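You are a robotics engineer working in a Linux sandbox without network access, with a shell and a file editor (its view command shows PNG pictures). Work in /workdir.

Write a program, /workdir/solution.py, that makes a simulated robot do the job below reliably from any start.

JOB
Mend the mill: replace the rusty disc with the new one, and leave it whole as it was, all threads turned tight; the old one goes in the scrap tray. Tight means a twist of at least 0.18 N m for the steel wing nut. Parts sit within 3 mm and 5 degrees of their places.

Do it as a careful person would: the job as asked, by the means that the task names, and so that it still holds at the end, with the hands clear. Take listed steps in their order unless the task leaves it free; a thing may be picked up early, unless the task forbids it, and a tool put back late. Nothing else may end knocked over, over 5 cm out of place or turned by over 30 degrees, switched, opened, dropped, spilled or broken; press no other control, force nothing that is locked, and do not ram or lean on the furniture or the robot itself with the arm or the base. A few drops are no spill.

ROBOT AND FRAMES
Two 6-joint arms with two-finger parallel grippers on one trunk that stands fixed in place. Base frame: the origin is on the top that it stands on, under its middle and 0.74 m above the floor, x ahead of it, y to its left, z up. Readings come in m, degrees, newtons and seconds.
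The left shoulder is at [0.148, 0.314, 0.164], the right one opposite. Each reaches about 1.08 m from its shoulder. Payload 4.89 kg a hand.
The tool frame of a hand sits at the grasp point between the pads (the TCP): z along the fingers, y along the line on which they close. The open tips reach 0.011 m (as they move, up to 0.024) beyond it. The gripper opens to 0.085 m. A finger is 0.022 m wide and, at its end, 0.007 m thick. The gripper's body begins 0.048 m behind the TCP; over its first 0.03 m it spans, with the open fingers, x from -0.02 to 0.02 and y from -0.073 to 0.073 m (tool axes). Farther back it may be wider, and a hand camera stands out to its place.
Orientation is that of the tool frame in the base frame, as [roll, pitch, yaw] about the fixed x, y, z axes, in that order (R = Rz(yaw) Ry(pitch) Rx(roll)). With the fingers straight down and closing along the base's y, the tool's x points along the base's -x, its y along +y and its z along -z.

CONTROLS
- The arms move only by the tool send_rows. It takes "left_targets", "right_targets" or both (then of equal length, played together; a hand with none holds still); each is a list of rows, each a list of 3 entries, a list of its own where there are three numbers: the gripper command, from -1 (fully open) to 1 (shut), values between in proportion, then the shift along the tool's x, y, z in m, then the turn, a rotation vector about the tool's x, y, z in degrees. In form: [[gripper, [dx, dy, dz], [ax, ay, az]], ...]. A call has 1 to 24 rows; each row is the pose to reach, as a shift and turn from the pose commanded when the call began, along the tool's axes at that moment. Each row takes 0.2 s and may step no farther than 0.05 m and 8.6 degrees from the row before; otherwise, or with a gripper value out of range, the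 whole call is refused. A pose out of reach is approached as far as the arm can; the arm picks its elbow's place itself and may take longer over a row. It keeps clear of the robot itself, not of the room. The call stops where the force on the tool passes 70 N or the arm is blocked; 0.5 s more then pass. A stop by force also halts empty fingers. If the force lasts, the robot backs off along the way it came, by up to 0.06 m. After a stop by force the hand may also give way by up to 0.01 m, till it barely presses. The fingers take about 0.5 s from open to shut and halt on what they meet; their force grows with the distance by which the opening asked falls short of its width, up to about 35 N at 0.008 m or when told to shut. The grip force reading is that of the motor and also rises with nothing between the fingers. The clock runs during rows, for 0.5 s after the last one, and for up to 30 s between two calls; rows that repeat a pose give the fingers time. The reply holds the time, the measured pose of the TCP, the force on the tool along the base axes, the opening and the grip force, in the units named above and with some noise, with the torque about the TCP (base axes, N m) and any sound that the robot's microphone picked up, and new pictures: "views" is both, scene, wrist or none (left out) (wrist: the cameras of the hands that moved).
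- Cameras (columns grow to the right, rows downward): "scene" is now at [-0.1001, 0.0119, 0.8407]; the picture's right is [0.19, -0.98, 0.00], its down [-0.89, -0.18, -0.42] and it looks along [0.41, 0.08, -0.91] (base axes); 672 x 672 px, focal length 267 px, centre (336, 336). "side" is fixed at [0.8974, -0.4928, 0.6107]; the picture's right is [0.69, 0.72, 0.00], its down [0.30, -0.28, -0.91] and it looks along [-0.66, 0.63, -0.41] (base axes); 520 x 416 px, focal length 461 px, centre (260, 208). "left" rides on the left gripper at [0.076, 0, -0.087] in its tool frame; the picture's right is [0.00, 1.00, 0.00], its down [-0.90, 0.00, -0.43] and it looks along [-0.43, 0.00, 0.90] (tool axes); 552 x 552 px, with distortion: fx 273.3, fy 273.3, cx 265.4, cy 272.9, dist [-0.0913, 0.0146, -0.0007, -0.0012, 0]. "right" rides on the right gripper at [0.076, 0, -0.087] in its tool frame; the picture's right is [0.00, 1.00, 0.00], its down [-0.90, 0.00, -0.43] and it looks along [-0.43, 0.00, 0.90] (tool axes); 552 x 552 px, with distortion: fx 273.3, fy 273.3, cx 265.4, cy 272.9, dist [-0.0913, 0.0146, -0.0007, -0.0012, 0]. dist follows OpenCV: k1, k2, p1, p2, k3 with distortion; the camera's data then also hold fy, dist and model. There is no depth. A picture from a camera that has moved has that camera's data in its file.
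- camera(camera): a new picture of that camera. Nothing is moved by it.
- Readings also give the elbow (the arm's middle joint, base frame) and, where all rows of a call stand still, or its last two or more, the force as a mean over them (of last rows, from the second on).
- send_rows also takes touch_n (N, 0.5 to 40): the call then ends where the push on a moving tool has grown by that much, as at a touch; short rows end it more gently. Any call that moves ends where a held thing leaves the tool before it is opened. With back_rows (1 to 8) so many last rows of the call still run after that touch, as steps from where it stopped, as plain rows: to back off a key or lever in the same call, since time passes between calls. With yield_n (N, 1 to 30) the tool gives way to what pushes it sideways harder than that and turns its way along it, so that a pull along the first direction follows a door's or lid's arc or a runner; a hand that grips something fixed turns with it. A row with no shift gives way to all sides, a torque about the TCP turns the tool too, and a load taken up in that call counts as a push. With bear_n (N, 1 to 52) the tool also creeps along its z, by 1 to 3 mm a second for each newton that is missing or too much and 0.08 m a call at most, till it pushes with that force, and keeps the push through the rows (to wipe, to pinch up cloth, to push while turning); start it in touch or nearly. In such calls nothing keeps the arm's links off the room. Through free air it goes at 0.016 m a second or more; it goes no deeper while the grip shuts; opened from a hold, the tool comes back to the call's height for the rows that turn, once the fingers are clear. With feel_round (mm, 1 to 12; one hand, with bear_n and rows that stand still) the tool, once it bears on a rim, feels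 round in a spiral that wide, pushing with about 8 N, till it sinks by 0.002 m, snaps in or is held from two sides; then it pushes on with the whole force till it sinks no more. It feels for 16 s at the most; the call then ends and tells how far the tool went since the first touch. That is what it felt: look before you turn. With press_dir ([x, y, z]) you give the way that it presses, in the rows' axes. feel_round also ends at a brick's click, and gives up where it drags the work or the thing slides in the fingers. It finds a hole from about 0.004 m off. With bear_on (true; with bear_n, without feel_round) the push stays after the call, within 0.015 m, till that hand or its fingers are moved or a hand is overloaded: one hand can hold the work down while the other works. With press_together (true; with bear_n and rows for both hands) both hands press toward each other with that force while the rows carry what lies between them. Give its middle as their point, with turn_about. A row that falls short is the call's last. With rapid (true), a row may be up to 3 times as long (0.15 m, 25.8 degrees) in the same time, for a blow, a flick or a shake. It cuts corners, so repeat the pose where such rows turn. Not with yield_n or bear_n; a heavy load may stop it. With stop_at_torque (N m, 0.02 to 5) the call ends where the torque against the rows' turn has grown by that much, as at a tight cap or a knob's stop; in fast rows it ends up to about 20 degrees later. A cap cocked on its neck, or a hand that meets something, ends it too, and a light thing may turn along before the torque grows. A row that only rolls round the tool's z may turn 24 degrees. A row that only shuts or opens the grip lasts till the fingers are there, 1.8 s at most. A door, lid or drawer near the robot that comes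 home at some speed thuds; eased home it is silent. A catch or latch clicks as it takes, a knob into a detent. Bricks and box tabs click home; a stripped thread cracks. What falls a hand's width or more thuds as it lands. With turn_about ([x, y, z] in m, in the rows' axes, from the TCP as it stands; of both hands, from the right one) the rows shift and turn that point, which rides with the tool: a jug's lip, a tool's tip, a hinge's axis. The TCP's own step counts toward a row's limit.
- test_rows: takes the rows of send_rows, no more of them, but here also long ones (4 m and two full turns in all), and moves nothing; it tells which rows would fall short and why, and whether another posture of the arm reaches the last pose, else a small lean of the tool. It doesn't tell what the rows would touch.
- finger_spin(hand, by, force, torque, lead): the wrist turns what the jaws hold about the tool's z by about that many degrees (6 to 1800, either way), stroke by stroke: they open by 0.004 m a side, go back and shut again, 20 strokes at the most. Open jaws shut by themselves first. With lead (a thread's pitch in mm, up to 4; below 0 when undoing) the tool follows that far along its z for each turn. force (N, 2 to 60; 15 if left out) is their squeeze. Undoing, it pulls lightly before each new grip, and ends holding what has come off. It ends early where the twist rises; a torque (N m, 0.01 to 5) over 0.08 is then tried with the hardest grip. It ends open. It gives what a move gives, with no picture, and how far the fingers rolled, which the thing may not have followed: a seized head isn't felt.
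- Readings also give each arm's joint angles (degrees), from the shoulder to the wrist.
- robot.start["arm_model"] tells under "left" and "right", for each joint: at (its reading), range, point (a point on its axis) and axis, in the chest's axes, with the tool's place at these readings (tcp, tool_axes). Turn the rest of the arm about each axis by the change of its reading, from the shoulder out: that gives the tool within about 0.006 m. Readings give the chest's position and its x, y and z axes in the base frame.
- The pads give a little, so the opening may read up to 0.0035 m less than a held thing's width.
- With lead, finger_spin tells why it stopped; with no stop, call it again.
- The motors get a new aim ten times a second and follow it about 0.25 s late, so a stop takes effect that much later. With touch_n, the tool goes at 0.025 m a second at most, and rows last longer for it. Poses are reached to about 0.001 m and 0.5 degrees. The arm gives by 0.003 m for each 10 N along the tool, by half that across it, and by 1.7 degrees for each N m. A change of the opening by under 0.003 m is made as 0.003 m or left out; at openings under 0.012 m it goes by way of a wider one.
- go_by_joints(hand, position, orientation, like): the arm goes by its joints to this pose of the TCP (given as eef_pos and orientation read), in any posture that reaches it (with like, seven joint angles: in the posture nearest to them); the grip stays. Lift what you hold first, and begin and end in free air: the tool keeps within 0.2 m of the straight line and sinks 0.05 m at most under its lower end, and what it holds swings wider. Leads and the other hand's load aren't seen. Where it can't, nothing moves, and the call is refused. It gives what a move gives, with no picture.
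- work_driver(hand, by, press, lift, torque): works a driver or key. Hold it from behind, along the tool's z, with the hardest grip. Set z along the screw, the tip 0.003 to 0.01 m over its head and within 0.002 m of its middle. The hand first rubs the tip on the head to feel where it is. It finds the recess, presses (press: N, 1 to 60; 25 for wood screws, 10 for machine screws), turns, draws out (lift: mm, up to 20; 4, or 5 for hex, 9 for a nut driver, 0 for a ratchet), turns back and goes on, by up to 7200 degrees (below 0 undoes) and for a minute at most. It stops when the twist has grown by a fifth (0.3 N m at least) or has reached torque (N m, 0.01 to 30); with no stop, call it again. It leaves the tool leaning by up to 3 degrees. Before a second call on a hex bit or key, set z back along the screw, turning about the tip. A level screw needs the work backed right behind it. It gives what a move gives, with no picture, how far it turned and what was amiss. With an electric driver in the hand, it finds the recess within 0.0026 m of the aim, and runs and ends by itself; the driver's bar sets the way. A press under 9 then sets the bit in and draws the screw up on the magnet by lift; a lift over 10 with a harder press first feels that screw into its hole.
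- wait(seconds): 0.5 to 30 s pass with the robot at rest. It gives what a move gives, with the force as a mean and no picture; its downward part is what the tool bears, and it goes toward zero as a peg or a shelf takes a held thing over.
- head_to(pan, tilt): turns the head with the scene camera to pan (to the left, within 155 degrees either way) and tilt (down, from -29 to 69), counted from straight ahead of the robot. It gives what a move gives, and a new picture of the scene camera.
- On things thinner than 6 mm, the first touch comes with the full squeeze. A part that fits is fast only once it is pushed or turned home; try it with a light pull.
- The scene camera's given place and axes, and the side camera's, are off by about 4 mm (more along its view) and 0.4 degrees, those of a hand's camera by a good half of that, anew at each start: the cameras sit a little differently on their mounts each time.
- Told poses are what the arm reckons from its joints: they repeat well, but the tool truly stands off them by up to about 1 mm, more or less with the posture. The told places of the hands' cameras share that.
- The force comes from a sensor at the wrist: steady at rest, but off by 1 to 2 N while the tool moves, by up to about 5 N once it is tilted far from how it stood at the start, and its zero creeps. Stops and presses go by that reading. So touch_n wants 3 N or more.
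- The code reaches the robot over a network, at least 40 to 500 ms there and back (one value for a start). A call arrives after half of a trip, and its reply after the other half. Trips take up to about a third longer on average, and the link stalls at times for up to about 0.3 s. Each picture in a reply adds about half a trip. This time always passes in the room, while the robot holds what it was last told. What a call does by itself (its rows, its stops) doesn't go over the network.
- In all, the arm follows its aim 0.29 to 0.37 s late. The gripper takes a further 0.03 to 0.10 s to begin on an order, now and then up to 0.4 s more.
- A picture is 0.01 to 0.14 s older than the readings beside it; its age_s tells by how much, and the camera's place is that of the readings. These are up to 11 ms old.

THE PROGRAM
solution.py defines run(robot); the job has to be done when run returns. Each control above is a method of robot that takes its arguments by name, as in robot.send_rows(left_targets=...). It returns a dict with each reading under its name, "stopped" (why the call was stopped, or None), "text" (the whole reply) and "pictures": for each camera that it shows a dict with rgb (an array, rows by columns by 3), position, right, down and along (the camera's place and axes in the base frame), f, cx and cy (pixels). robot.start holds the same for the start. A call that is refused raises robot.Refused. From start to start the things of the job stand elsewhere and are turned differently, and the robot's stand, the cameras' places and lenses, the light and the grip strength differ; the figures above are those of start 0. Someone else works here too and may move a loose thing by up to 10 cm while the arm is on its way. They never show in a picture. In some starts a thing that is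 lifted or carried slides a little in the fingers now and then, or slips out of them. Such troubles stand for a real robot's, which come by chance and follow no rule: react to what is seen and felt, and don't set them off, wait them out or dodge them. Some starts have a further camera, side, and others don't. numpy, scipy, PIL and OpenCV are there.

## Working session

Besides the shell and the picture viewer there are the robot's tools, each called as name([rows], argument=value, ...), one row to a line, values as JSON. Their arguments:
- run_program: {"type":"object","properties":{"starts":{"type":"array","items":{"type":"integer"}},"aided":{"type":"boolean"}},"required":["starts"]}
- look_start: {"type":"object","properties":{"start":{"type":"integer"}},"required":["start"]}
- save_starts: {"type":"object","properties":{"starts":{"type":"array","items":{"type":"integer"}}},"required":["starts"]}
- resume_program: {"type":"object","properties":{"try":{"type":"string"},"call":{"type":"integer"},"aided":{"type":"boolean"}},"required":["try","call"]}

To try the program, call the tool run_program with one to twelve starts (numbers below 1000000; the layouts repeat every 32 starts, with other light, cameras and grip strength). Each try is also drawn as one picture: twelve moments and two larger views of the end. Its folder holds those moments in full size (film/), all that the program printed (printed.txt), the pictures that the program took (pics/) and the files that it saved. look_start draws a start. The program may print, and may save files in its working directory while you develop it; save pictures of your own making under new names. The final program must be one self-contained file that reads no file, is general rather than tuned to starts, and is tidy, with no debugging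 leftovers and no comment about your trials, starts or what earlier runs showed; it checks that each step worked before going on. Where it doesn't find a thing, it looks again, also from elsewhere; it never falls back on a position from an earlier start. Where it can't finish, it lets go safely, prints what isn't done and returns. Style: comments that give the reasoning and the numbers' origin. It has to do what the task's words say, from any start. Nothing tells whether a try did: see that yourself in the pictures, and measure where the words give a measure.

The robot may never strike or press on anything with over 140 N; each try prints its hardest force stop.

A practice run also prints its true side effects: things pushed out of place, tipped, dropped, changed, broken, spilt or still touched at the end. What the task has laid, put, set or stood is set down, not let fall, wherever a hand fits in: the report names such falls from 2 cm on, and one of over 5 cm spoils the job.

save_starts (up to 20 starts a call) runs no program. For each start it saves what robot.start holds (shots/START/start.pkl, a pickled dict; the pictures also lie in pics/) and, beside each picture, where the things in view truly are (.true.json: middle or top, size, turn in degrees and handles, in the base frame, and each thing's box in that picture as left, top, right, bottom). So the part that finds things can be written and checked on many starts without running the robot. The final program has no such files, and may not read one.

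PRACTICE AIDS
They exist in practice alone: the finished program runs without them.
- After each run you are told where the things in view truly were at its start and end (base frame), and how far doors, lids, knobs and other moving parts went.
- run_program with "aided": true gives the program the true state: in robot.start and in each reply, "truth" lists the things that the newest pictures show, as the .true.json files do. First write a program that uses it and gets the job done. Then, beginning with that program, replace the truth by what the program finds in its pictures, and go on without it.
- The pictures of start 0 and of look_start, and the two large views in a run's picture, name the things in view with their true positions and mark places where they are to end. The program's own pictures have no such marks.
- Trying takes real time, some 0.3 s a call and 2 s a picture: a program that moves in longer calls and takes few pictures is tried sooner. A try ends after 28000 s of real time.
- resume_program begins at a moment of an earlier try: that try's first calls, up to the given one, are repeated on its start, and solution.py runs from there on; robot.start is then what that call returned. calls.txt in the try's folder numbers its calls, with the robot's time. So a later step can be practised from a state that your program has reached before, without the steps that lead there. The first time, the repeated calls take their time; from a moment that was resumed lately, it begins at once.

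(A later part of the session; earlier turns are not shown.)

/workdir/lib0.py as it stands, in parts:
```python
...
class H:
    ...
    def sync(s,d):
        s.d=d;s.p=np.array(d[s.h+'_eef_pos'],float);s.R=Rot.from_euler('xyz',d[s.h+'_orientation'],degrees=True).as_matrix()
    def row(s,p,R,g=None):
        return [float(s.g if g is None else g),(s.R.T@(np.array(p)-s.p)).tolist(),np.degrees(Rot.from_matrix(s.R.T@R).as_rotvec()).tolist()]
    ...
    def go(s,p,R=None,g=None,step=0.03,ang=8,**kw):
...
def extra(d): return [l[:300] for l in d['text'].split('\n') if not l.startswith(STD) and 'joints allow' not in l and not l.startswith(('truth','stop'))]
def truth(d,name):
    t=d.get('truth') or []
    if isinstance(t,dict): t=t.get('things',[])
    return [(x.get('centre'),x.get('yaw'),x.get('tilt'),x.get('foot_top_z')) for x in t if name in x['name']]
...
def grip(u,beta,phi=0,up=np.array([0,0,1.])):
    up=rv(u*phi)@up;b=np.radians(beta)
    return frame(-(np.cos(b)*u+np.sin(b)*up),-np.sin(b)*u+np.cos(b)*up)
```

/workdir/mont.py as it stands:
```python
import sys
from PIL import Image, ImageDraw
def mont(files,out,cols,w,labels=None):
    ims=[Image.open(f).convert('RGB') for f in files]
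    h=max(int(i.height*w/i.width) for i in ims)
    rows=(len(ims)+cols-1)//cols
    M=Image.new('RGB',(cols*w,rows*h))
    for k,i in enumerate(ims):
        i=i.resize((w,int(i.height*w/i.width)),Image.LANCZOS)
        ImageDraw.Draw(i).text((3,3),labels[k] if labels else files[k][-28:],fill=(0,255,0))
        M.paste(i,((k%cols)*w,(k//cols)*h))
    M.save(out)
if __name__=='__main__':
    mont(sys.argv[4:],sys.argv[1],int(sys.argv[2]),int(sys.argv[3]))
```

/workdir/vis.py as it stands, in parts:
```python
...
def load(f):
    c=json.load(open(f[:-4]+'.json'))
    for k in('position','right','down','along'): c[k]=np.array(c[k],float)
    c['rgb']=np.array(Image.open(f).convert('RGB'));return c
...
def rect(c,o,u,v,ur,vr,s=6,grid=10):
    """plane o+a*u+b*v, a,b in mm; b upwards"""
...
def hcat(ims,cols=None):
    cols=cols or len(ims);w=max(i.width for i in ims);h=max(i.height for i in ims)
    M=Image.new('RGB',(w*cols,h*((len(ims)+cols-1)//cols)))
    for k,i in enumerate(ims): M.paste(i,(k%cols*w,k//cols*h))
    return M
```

View /workdir/v/a.png

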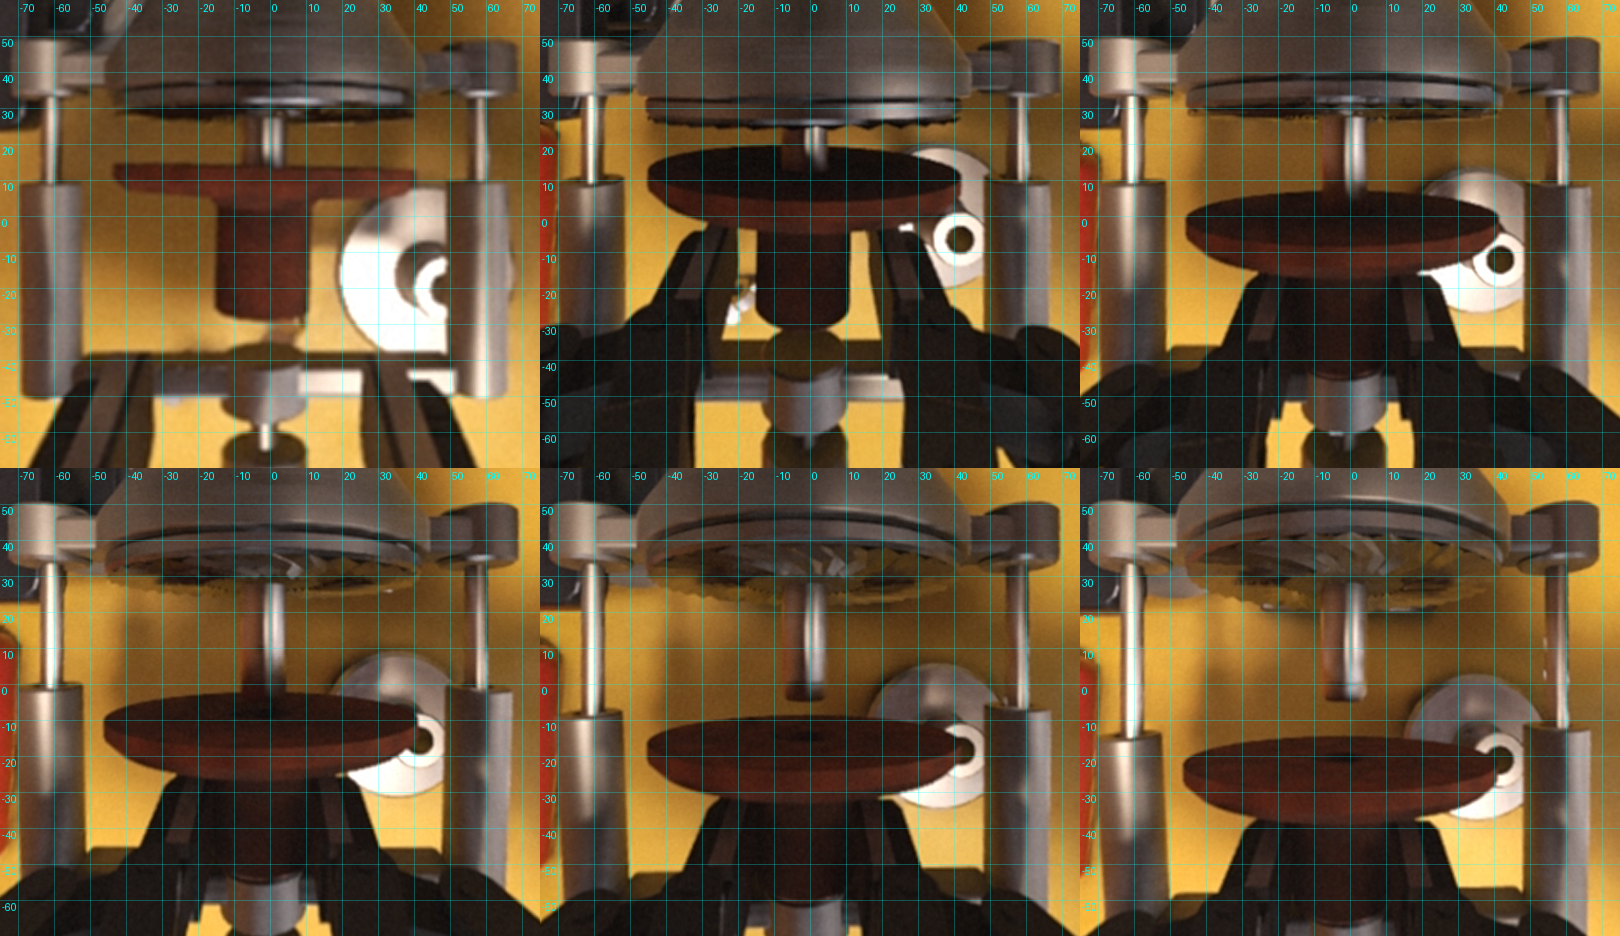

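```bash
cd /workdir
cat > e15.py <<'E'
def run(robot):
    l=H(robot,'left');l.g=1
    u=np.array([1.,0,0]);R=grip(u,75)
    p=np.array([0.1+0.012,0.1,0.125])-R[:,2]*0.012+u*0.022   # slide 34
    def st(tag):
        d=l.d;print(tag,d['time_s'],d['left_eef_pos'],d['left_orientation'],d['left_wrist_force'],truth(d,'rusty')[0][0],truth(d,'rusty')[0][2],(d['stopped'] or '')[:150],extra(d) or '')
    for off in ([0,0,0],[0,0.001,0],[0,0,-0.001],[0,0,0.001],[0,0.0025,0],[0,-0.002,0.002]):
        l.go(p+off,R);l.go(p+off-u*0.012,step=0.001,touch_n=5);st(off)
        if l.d['stopped']:
            d=robot.send_rows(left_targets=[l.row(l.p,l.R)]*3,bear_n=8,feel_round=4,press_dir=(l.R.T@-u).tolist());l.sync(d);st(' feel')
        l.go(np.r_[p[0],l.p[1:]],step=0.01)
E
cat lib0.py e15.py > solution.py; tail -1 runs/020_start0/calls.txt
```

```text
79 169.8 s send_rows
```

resume_program(try="020_start0", call=79, aided=true)

```text
start 0: the program ran to its end; ended at 236 s after 21 calls; force stops 0; side effects: nix plate worn is still touched; picture: runs/021_start0/film.png
truly, at the start (base frame, m): new disc middle [0.135, 0.173, 0.021], turned -25.0 degrees; mill yoke middle [0.108, 0.1, 0.124], turned 0.0 degrees; steel wing nut middle [0.134, 0.16, 0.125], turned -3.0 degrees; steel wing nut middle [0.134, 0.04, 0.125], turned -3.0 degrees; rusty disc middle [0.092, 0.1, 0.124], turned 180.0 degrees; nix scrap top [0.145, -0.12, 0.004], turned 87.0 degrees
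truly, at the end (base frame, m): new disc middle [0.135, 0.173, 0.021], turned -25.0 degrees; mill yoke middle [0.154, 0.1, 0.123], turned 0.0 degrees; steel wing nut middle [0.155, 0.107, 0.006], turned -5.0 degrees; steel wing nut middle [0.182, 0.065, 0.006], turned -60.0 degrees; rusty disc middle [0.127, 0.1, 0.124], turned 92.0 degrees; nix scrap top [0.145, -0.12, 0.004], turned 87.0 degrees; scrap tray middle [0.145, -0.12, 0.015], turned 87.0 degrees; hand mill crank middle [-0.115, 0.101, 0.053], turned to 0.0 degrees (shut 0.0, open 360.0); leaflet middle [-0.204, -0.198, 0.133], turned 94.0 degrees
truly, parts that move: hand mill crank turns from 0 (shut) to 360 (open) degrees: 0 at the start, 0 to 0 on the way, 0 at the end
[0, 0, 0] 175.4 [0.1255, 0.1001, 0.1367] [179.9, -15.2, -179.9] [0.8, 1.4, 2.0] [0.115, 0.1, 0.124] 90  
[0, 0.001, 0] 182.2 [0.1258, 0.1006, 0.1371] [-180.0, -15.0, -179.8] [1.2, -2.3, -0.6] [0.115, 0.1, 0.124] 90  
STOPPED stopped in row 12 (left hand): the force on the tool changed by as muc
[0, 0, -0.001] 187.8 [0.1302, 0.1001, 0.1364] [179.9, -15.0, -179.9] [0.6, 0.6, -0.5] [0.119, 0.1, 0.124] 90 stopped in row 12 (left hand): the force on the tool changed by as much as was asked; the commanded pose now lies on the row's line, as far along as t 
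 feel 205.9 [0.1026, 0.0993, 0.1371] [177.7, -14.3, -179.5] [0.6, 0.8, 0.0] [0.092, 0.099, 0.124] 90 stopped in row 3 (left hand): it sank and bears again, or is held from two sides; the commanded pose is now the measured one ['the left tool went since the first touch: [-0.0004, -0.0011, 0.0003]']
[0, 0, 0.001] 212.2 [0.1251, 0.0999, 0.1369] [180.0, -14.7, -180.0] [0.1, 0.4, -0.1] [0.114, 0.099, 0.124] 90  
STOPPED stopped in row 11 (left hand): the force on the tool changed by as muc
[0, 0.0025, 0] 217.6 [0.1301, 0.1011, 0.1362] [-179.8, -14.7, -179.9] [0.2, -1.1, -0.5] [0.119, 0.101, 0.124] 90 stopped in row 11 (left hand): the force on the tool changed by as much as was asked; the commanded pose now lies on the row's line, as far along as t 
 feel 223.9 [0.1026, 0.1007, 0.1368] [-179.3, -14.2, 179.8] [1.5, 0.4, -0.2] [0.092, 0.1, 0.124] 90 stopped in row 3 (left hand): it sank and bears again, or is held from two sides; the commanded pose is now the measured one ['the left tool went since the first touch: [-0.027, -0.0005, 0.0002]']
STOPPED stopped in row 10 (left hand): the force on the tool changed by as muc
[0, -0.002, 0.002] 229.4 [0.1307, 0.0987, 0.1369] [179.9, -14.9, -180.0] [1.0, 3.6, -0.5] [0.12, 0.098, 0.124] 91 stopped in row 10 (left hand): the force on the tool changed by as much as was asked; the commanded pose now lies on the row's line, as far along as t 
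 feel 234.7 [0.1022, 0.0998, 0.1369] [178.8, -12.7, -179.8] [1.2, 0.1, -0.2] [0.092, 0.1, 0.124] 90 stopped in row 3 (left hand): it sank and bears again, or is held from two sides; the commanded pose is now the measured one ['the left tool went since the first touch: [-0.0276, 0.001, -0.0006]']
```

```bash
cd /workdir
python3 - <<'E'
import pickle,numpy as np
np.set_printoptions(precision=4,suppress=True,linewidth=200)
for s in (0,7):
    d=pickle.load(open(f'shots/{s}/start.pkl','rb'))
    print([k for k in d])
    for h in('left','right'):
        m=d['arm_model'][h]
        print(h)
        for k in m: print(' ',k,m[k])
    print(d['chest position'],d['chest axes'],d.get('head pan, tilt'))
    print({k:v for k,v in d['pictures']['right'].items() if k!='rgb'})
for s in range(32):
    d=pickle.load(open(f'shots/{s}/start.pkl','rb'))
    print(s,d['left_eef_pos'],d['left_joint angles'],d['right_eef_pos'],d['right_joint angles']) if s%3==0 else None
E
```

```text
['stopped', 'text', 'time_s', 'left_eef_pos', 'left_orientation', 'left_wrist_force', 'left_ft_torque', 'left_width', 'left_grasp_force', 'left_joint angles', 'left_elbow', 'right_eef_pos', 'right_orientation', 'right_wrist_force', 'right_ft_torque', 'right_width', 'right_grasp_force', 'right_joint angles', 'right_elbow', 'chest position', 'chest axes', 'head pan, tilt', 'pictures', 'arm_model']
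left
  at [-39.53, -10.72, 0.0, 87.52, 76.72, 90.03, -39.52]
  range [[-170.0, 170.0], [-95.0, 112.0], [0.0, 0.0], [2.0, 164.0], [-66.0, 273.0], [-170.0, 170.0], [-175.0, 175.0]]
  point [[0.06, 0.42, 0.0], [0.1478, 0.3136, 0.0], [0.1478, 0.3136, 0.0], [0.0035, 0.3643, 0.4176], [0.2978, 0.6072, 0.5072], [0.3787, 0.5092, 0.5072], [0.4556, 0.5729, 0.4071]]
  axis [[0.0, 0.0, -1.0], [-0.6365, 0.7713, 0.0], [0.0, 0.0, 0.0], [-0.6365, 0.7713, 0.0], [0.6365, -0.7713, 0.0], [0.7713, 0.6365, -0.0012], [0.0013, 0.0003, 1.0]]
  slides [False, False, False, False, False, False, False]
  tcp [0.4555, 0.5728, 0.265]
  tool_axes [[-1.0, -0.0003, 0.0013], [-0.0003, 1.0, -0.0003], [-0.0013, -0.0003, -1.0]]
right
  at [41.24, 8.0, 0.0, 79.33, 87.34, 89.99, 41.21]
  range [[-170.0, 170.0], [-95.0, 112.0], [0.0, 0.0], [2.0, 164.0], [-66.0, 273.0], [-170.0, 170.0], [-175.0, 175.0]]
  point [[0.06, -0.42, 0.0], [-0.031, -0.3162, 0.0], [-0.031, -0.3162, 0.0], [0.0999, -0.3757, 0.4209], [0.3943, -0.1176, 0.4391], [0.3106, -0.0221, 0.4391], [0.3858, 0.0438, 0.3391]]
  axis [[0.0, 0.0, 1.0], [-0.6592, 0.752, 0.0], [0.0, 0.0, 0.0], [-0.6592, 0.752, 0.0], [0.6592, -0.752, 0.0], [-0.752, -0.6592, -0.0001], [0.0, 0.0002, -1.0]]
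  slides [False, False, False, False, False, False, False]
  tcp [0.3858, 0.0438, 0.1971]
  tool_axes [[-1.0, -0.0006, 0.0], [-0.0006, 1.0, 0.0002], [0.0, 0.0002, -1.0]]
[-0.0001, 0.0001, 0.1639] [[1.0, -0.0002, 0.0], [0.0002, 1.0, 0.0], [0.0, 0.0, 1.0]] [11.2, 65.1]
{'position': array([0.3102, 0.044 , 0.4486]), 'right': array([-0.0009,  1.    ,  0.0015]), 'down': array([0.9023, 0.0002, 0.4311]), 'along': array([ 0.4311,  0.0016, -0.9023]), 'f': 273.3, 'cx': 265.4, 'cy': 272.9, 'fy': 273.3, 'dist': array([-0.0913,  0.0146, -0.0007, -0.0012,  0.    ]), 'model': 'radial', 'age_s': 0.035}
['stopped', 'text', 'time_s', 'left_eef_pos', 'left_orientation', 'left_wrist_force', 'left_ft_torque', 'left_width', 'left_grasp_force', 'left_joint angles', 'left_elbow', 'right_eef_pos', 'right_orientation', 'right_wrist_force', 'right_ft_torque', 'right_width', 'right_grasp_force', 'right_joint angles', 'right_elbow', 'chest position', 'chest axes', 'pictures', 'arm_model']
left
  at [20.31, -1.95, 0.0, 82.85, 80.86, 89.98, 20.35]
  range [[-170.0, 170.0], [-95.0, 112.0], [0.0, 0.0], [2.0, 164.0], [-66.0, 273.0], [-170.0, 170.0], [-175.0, 175.0]]
  point [[0.06, 0.42, 0.0], [0.0121, 0.2906, 0.0], [0.0121, 0.2906, 0.0], [0.044, 0.4185, 0.4248], [0.407, 0.2841, 0.4868], [0.3629, 0.165, 0.4868], [0.4566, 0.1303, 0.3867]]
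  axis [[0.0, 0.0, -1.0], [0.3471, 0.9378, 0.0], [0.0, 0.0, 0.0], [0.3471, 0.9378, 0.0], [-0.3471, -0.9378, 0.0], [0.9378, -0.3471, -0.0006], [0.0007, 0.0001, 1.0]]
  slides [False, False, False, False, False, False, False]
  tcp [0.4565, 0.1303, 0.2447]
  tool_axes [[-1.0, -0.0006, 0.0007], [-0.0006, 1.0, -0.0001], [-0.0007, -0.0001, -1.0]]
right
  at [0.55, -4.4, 0.0, 85.11, 80.81, 90.03, 0.52]
  range [[-170.0, 170.0], [-95.0, 112.0], [0.0, 0.0], [2.0, 164.0], [-66.0, 273.0], [-170.0, 170.0], [-175.0, 175.0]]
  point [[0.06, -0.42, 0.0], [0.0587, -0.282, 0.0], [0.0587, -0.282, 0.0], [0.0274, -0.4133, 0.4238], [0.4142, -0.4096, 0.4871], [0.413, -0.2826, 0.4871], [0.5131, -0.2817, 0.3872]]
  axis [[0.0, 0.0, 1.0], [-0.0096, 1.0, 0.0], [0.0, 0.0, 0.0], [-0.0096, 1.0, 0.0], [0.0096, -1.0, 0.0], [-1.0, -0.0096, -0.0017], [0.0017, -0.0006, -1.0]]
  slides [False, False, False, False, False, False, False]
  tcp [0.5134, -0.2818, 0.2452]
  tool_axes [[-1.0, -0.0005, -0.0017], [-0.0005, 1.0, -0.0006], [0.0017, -0.0006, -1.0]]
[0.0, -0.0002, 0.164] [[1.0, 0.0, 0.0], [0.0, 1.0, 0.0], [0.0, 0.0, 1.0]] None
{'position': array([ 0.4375, -0.282 ,  0.4964]), 'right': array([-0.0006,  1.    , -0.0024]), 'down': array([0.9022, 0.0016, 0.4314]), 'along': array([ 0.4314, -0.0018, -0.9022]), 'f': 273.3, 'cx': 265.4, 'cy': 272.9, 'fy': 273.3, 'dist': array([-0.0913,  0.0146, -0.0007, -0.0012,  0.    ]), 'model': 'radial', 'age_s': 0.015}
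0 [0.4557, 0.5727, 0.4291] [-39.5, -10.7, 0.0, 87.5, 76.7, 90.0, -39.5] [0.3859, 0.0437, 0.3611] [41.2, 8.0, 0.0, 79.3, 87.3, 90.0, 41.2]
3 [0.4012, 0.4758, 0.4168] [-32.0, -22.1, 0.0, 97.2, 75.2, 90.2, -32.3] [0.4746, 0.014, 0.4108] [33.4, 13.6, 0.0, 65.2, 78.9, 90.0, 33.4]
6 [0.5259, 0.195, 0.3971] [10.8, 1.5, 0.0, 81.2, 82.7, 90.0, 10.8] [0.4946, -0.2667, 0.3928] [2.5, -6.5, 0.0, 89.4, 82.9, 90.0, 2.7]
9 [0.4775, 0.2941, 0.3743] [-1.2, -10.2, 0.0, 95.2, 84.9, 89.9, -1.1] [0.5134, -0.2815, 0.3742] [0.5, -4.8, 0.0, 90.6, 85.7, 89.9, 0.5]
12 [0.4678, -0.0805, 0.3963] [38.9, 20.3, 0.0, 58.6, 78.8, 90.0, 38.9] [0.4834, -0.551, 0.4142] [-34.9, -8.6, 0.0, 88.0, 79.4, 89.9, -34.9]
15 [0.4245, 0.2123, 0.4544] [11.1, -10.5, 0.0, 83.5, 73.1, 90.0, 11.0] [0.5136, -0.2828, 0.434] [0.4, -3.8, 0.0, 80.8, 77.1, 89.9, 0.5]
18 [0.4669, 0.0866, 0.3952] [24.5, 2.6, 0.0, 80.3, 82.9, 89.9, 24.5] [0.4797, -0.2907, 0.4573] [-0.6, -7.7, 0.0, 80.8, 73.2, 90.0, -0.7]
21 [0.4493, 0.1526, 0.4157] [18.0, -4.4, 0.0, 84.2, 79.7, 90.0, 18.0] [0.4465, -0.161, 0.4347] [17.1, -5.0, 0.0, 81.8, 77.0, 90.1, 17.0]
24 [0.513, 0.2267, 0.4098] [7.3, -1.7, 0.0, 82.4, 80.7, 89.9, 7.3] [0.5234, -0.2023, 0.4088] [10.0, 1.0, 0.0, 79.9, 80.9, 90.0, 10.0]
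27 [0.4764, 0.2968, 0.41] [-1.5, -9.9, 0.0, 89.7, 79.8, 90.0, -1.4] [0.5396, -0.1554, 0.3677] [14.7, 5.3, 0.0, 81.4, 86.8, 90.0, 14.8]
30 [0.5161, 0.2201, 0.3881] [8.1, -1.4, 0.0, 85.3, 83.9, 90.0, 8.1] [0.513, -0.2821, 0.3884] [0.5, -4.8, 0.0, 88.5, 83.7, 90.0, 0.5]
```

```bash
cd /workdir; python3 mont.py v/a.png 4 400 $(for s in 1 2 3 5 8 11 13 17 19 23 26 30; do echo shots/$s/pics/000_scene.png; done)
```

```text
(no output)
```

View /workdir/v/a.png

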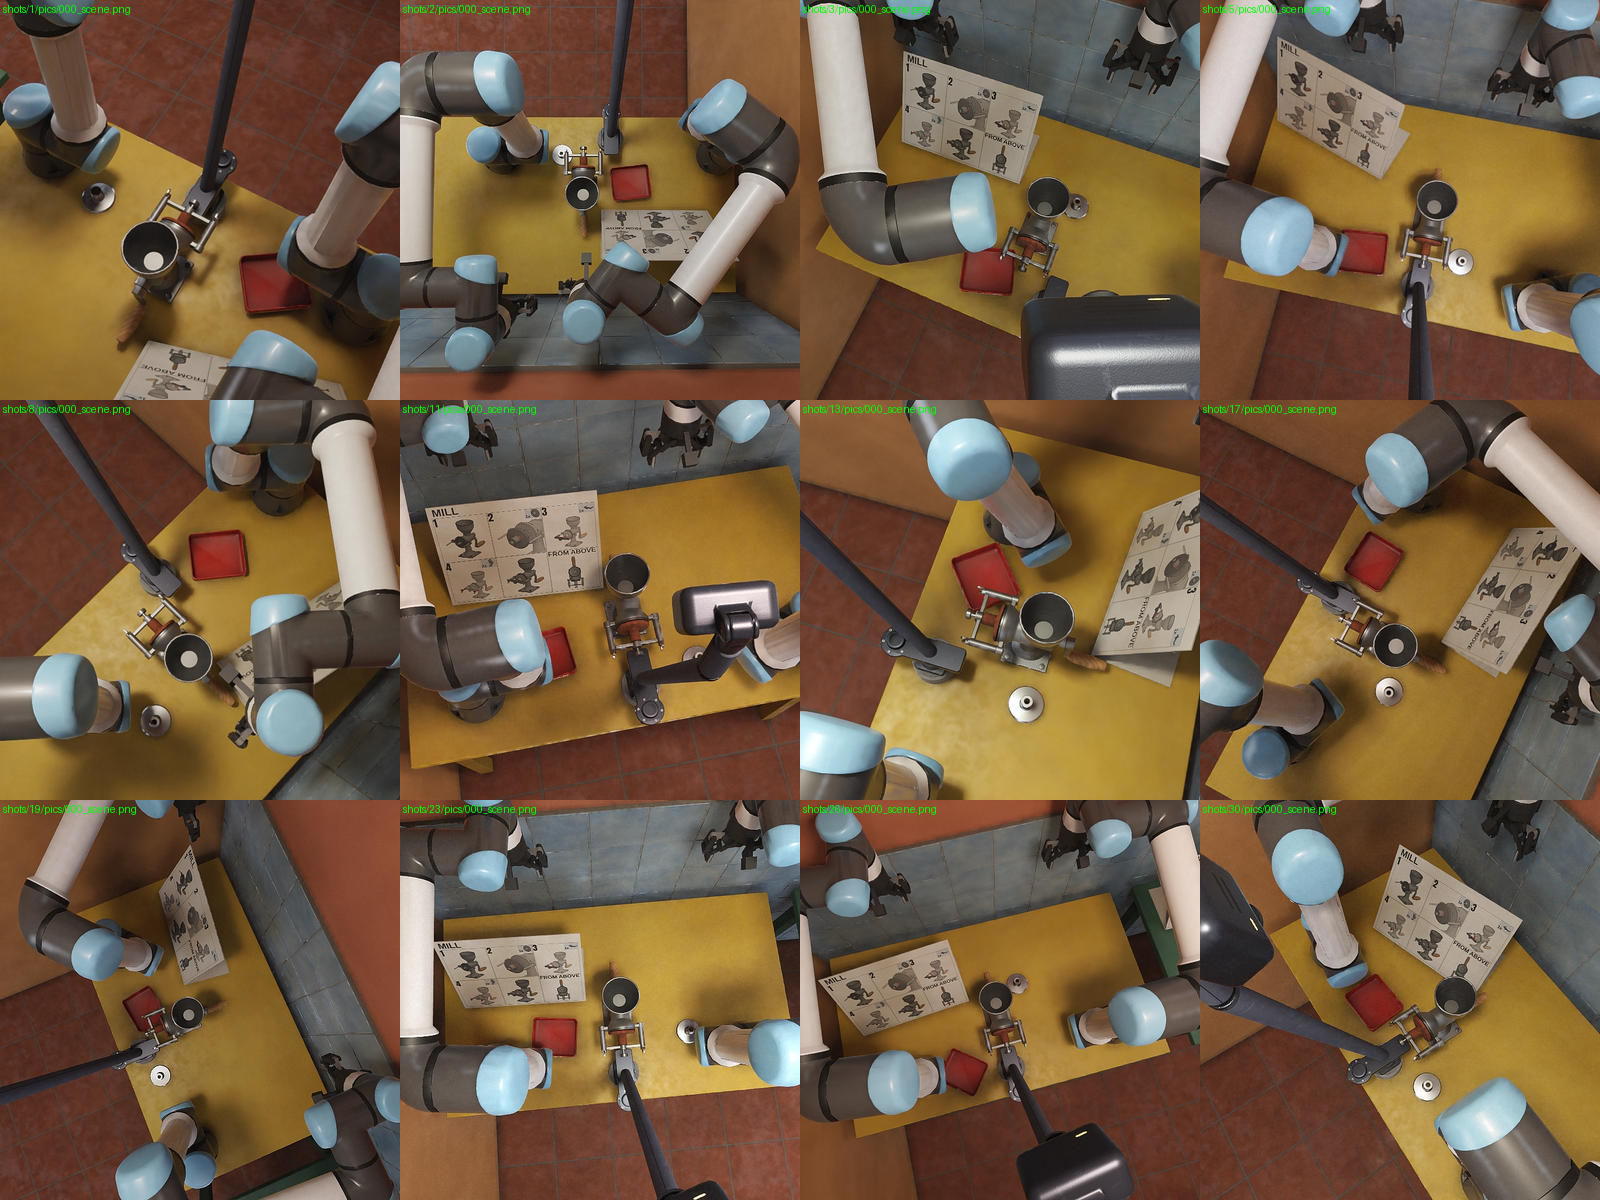

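```bash
cd /workdir; python3 - <<'E'
from vis import *
ims=[]
for s in (0,2,19,23,11,26):
    c=load(f'shots/{s}/pics/000_scene.png')
    ims.append(rect(c,[0,0,0],[0,-1,0],[1,0,0],(-900,900),(-600,900),s=0.4,grid=100))
hcat(ims,2).save('v/a.png')
E
```

```text
(no output)
```

View /workdir/v/a.png

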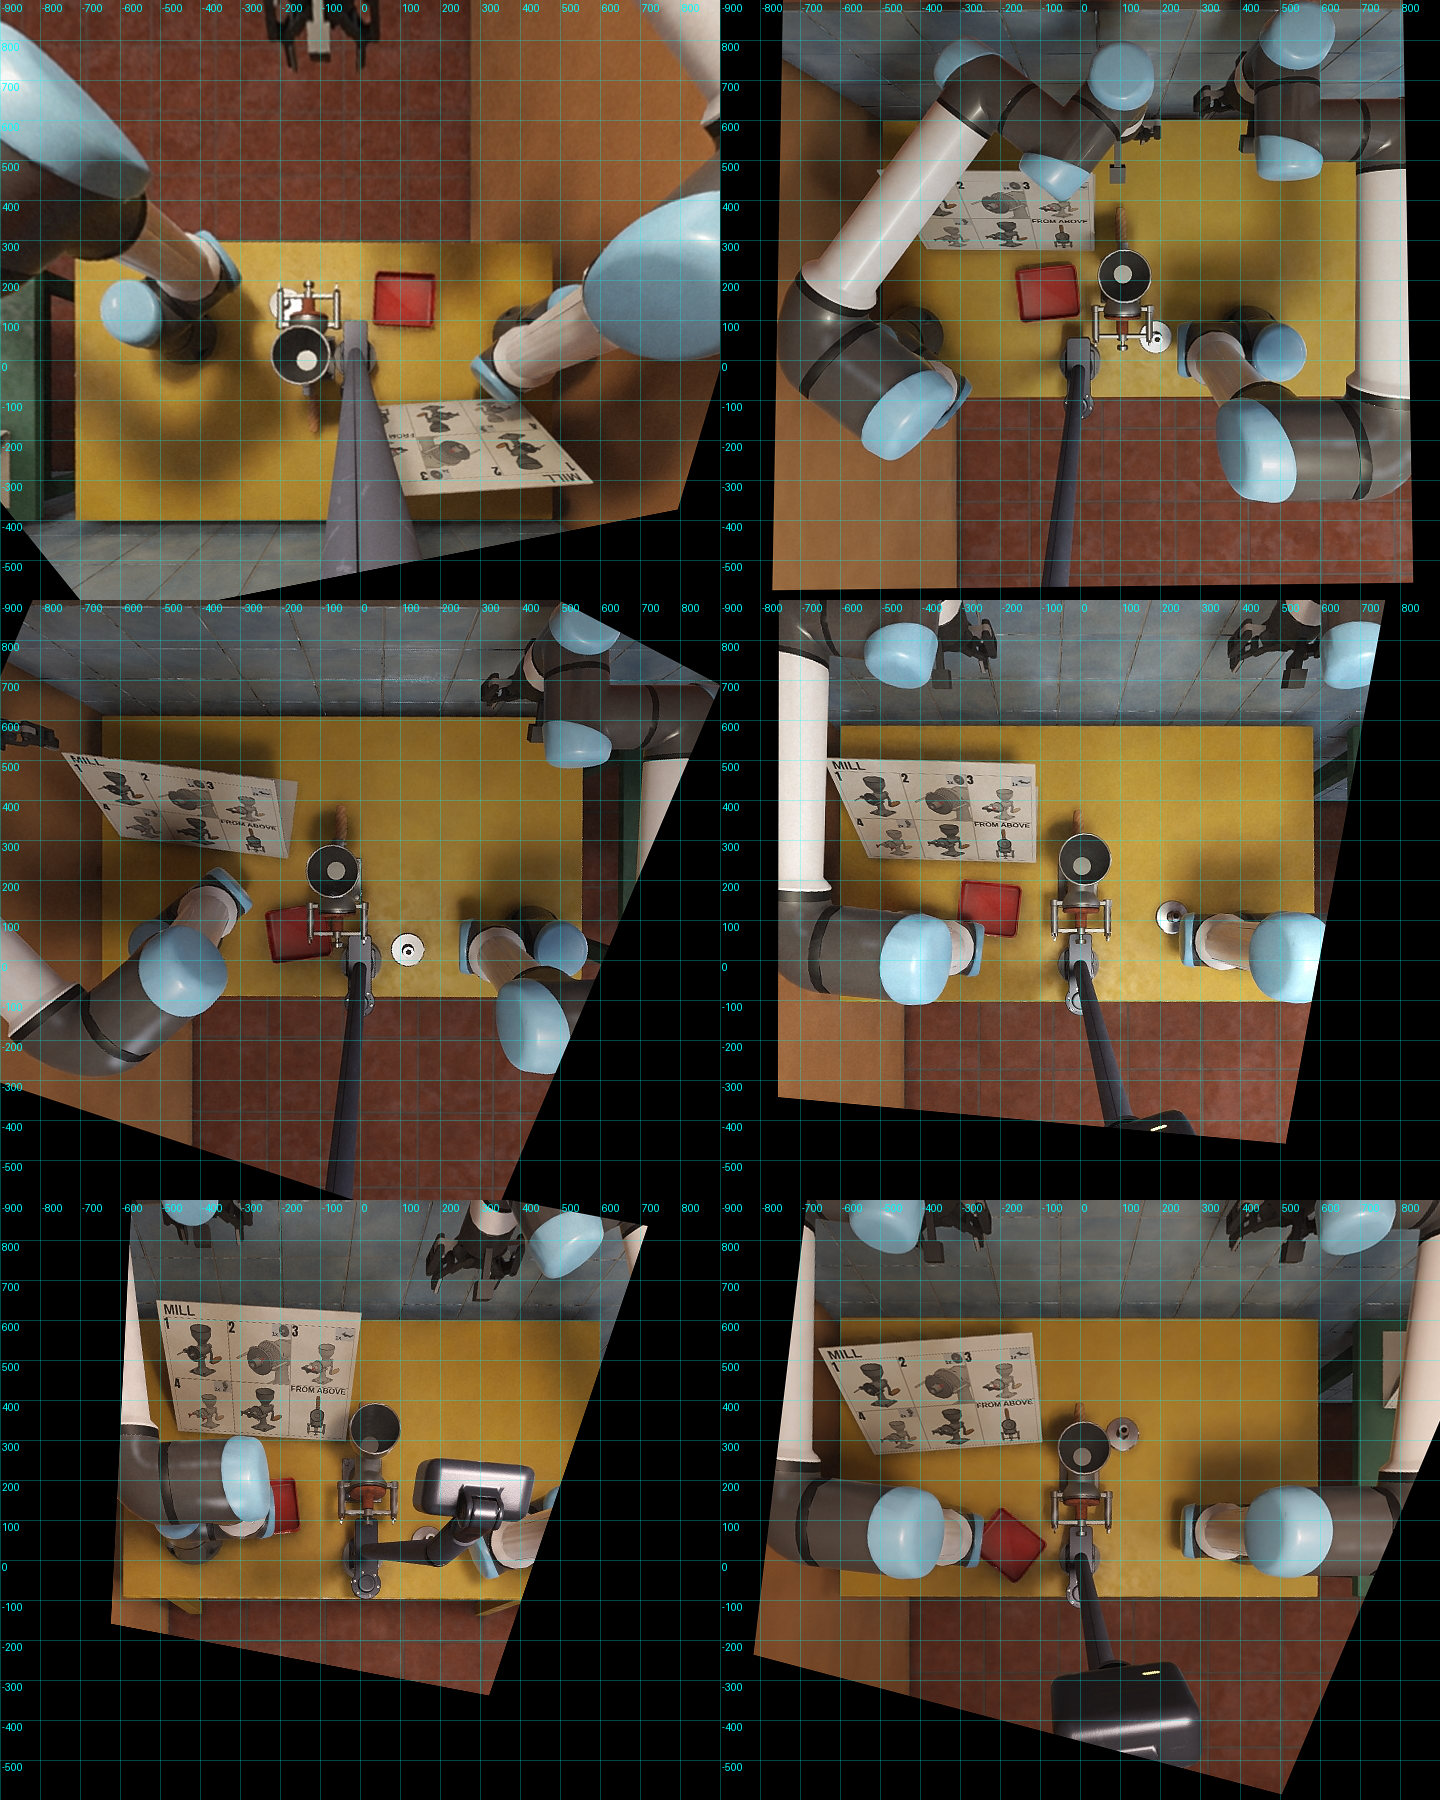

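```bash
cd /workdir
python3 - <<'E'
from vis import *
ims=[]
for f in ['runs/006_start0/pics/024_right.png','runs/012_start7/pics/010_left.png','shots/3/pics/000_left.png','shots/11/pics/000_right.png']:
    I=Image.open(f).convert('RGB');ims.append(I.crop((80,290,460,450)).resize((1520,640),Image.BICUBIC))
M=hcat(ims[:3],1);M.save('v/a.png')
E
```

```text
(no output)
```

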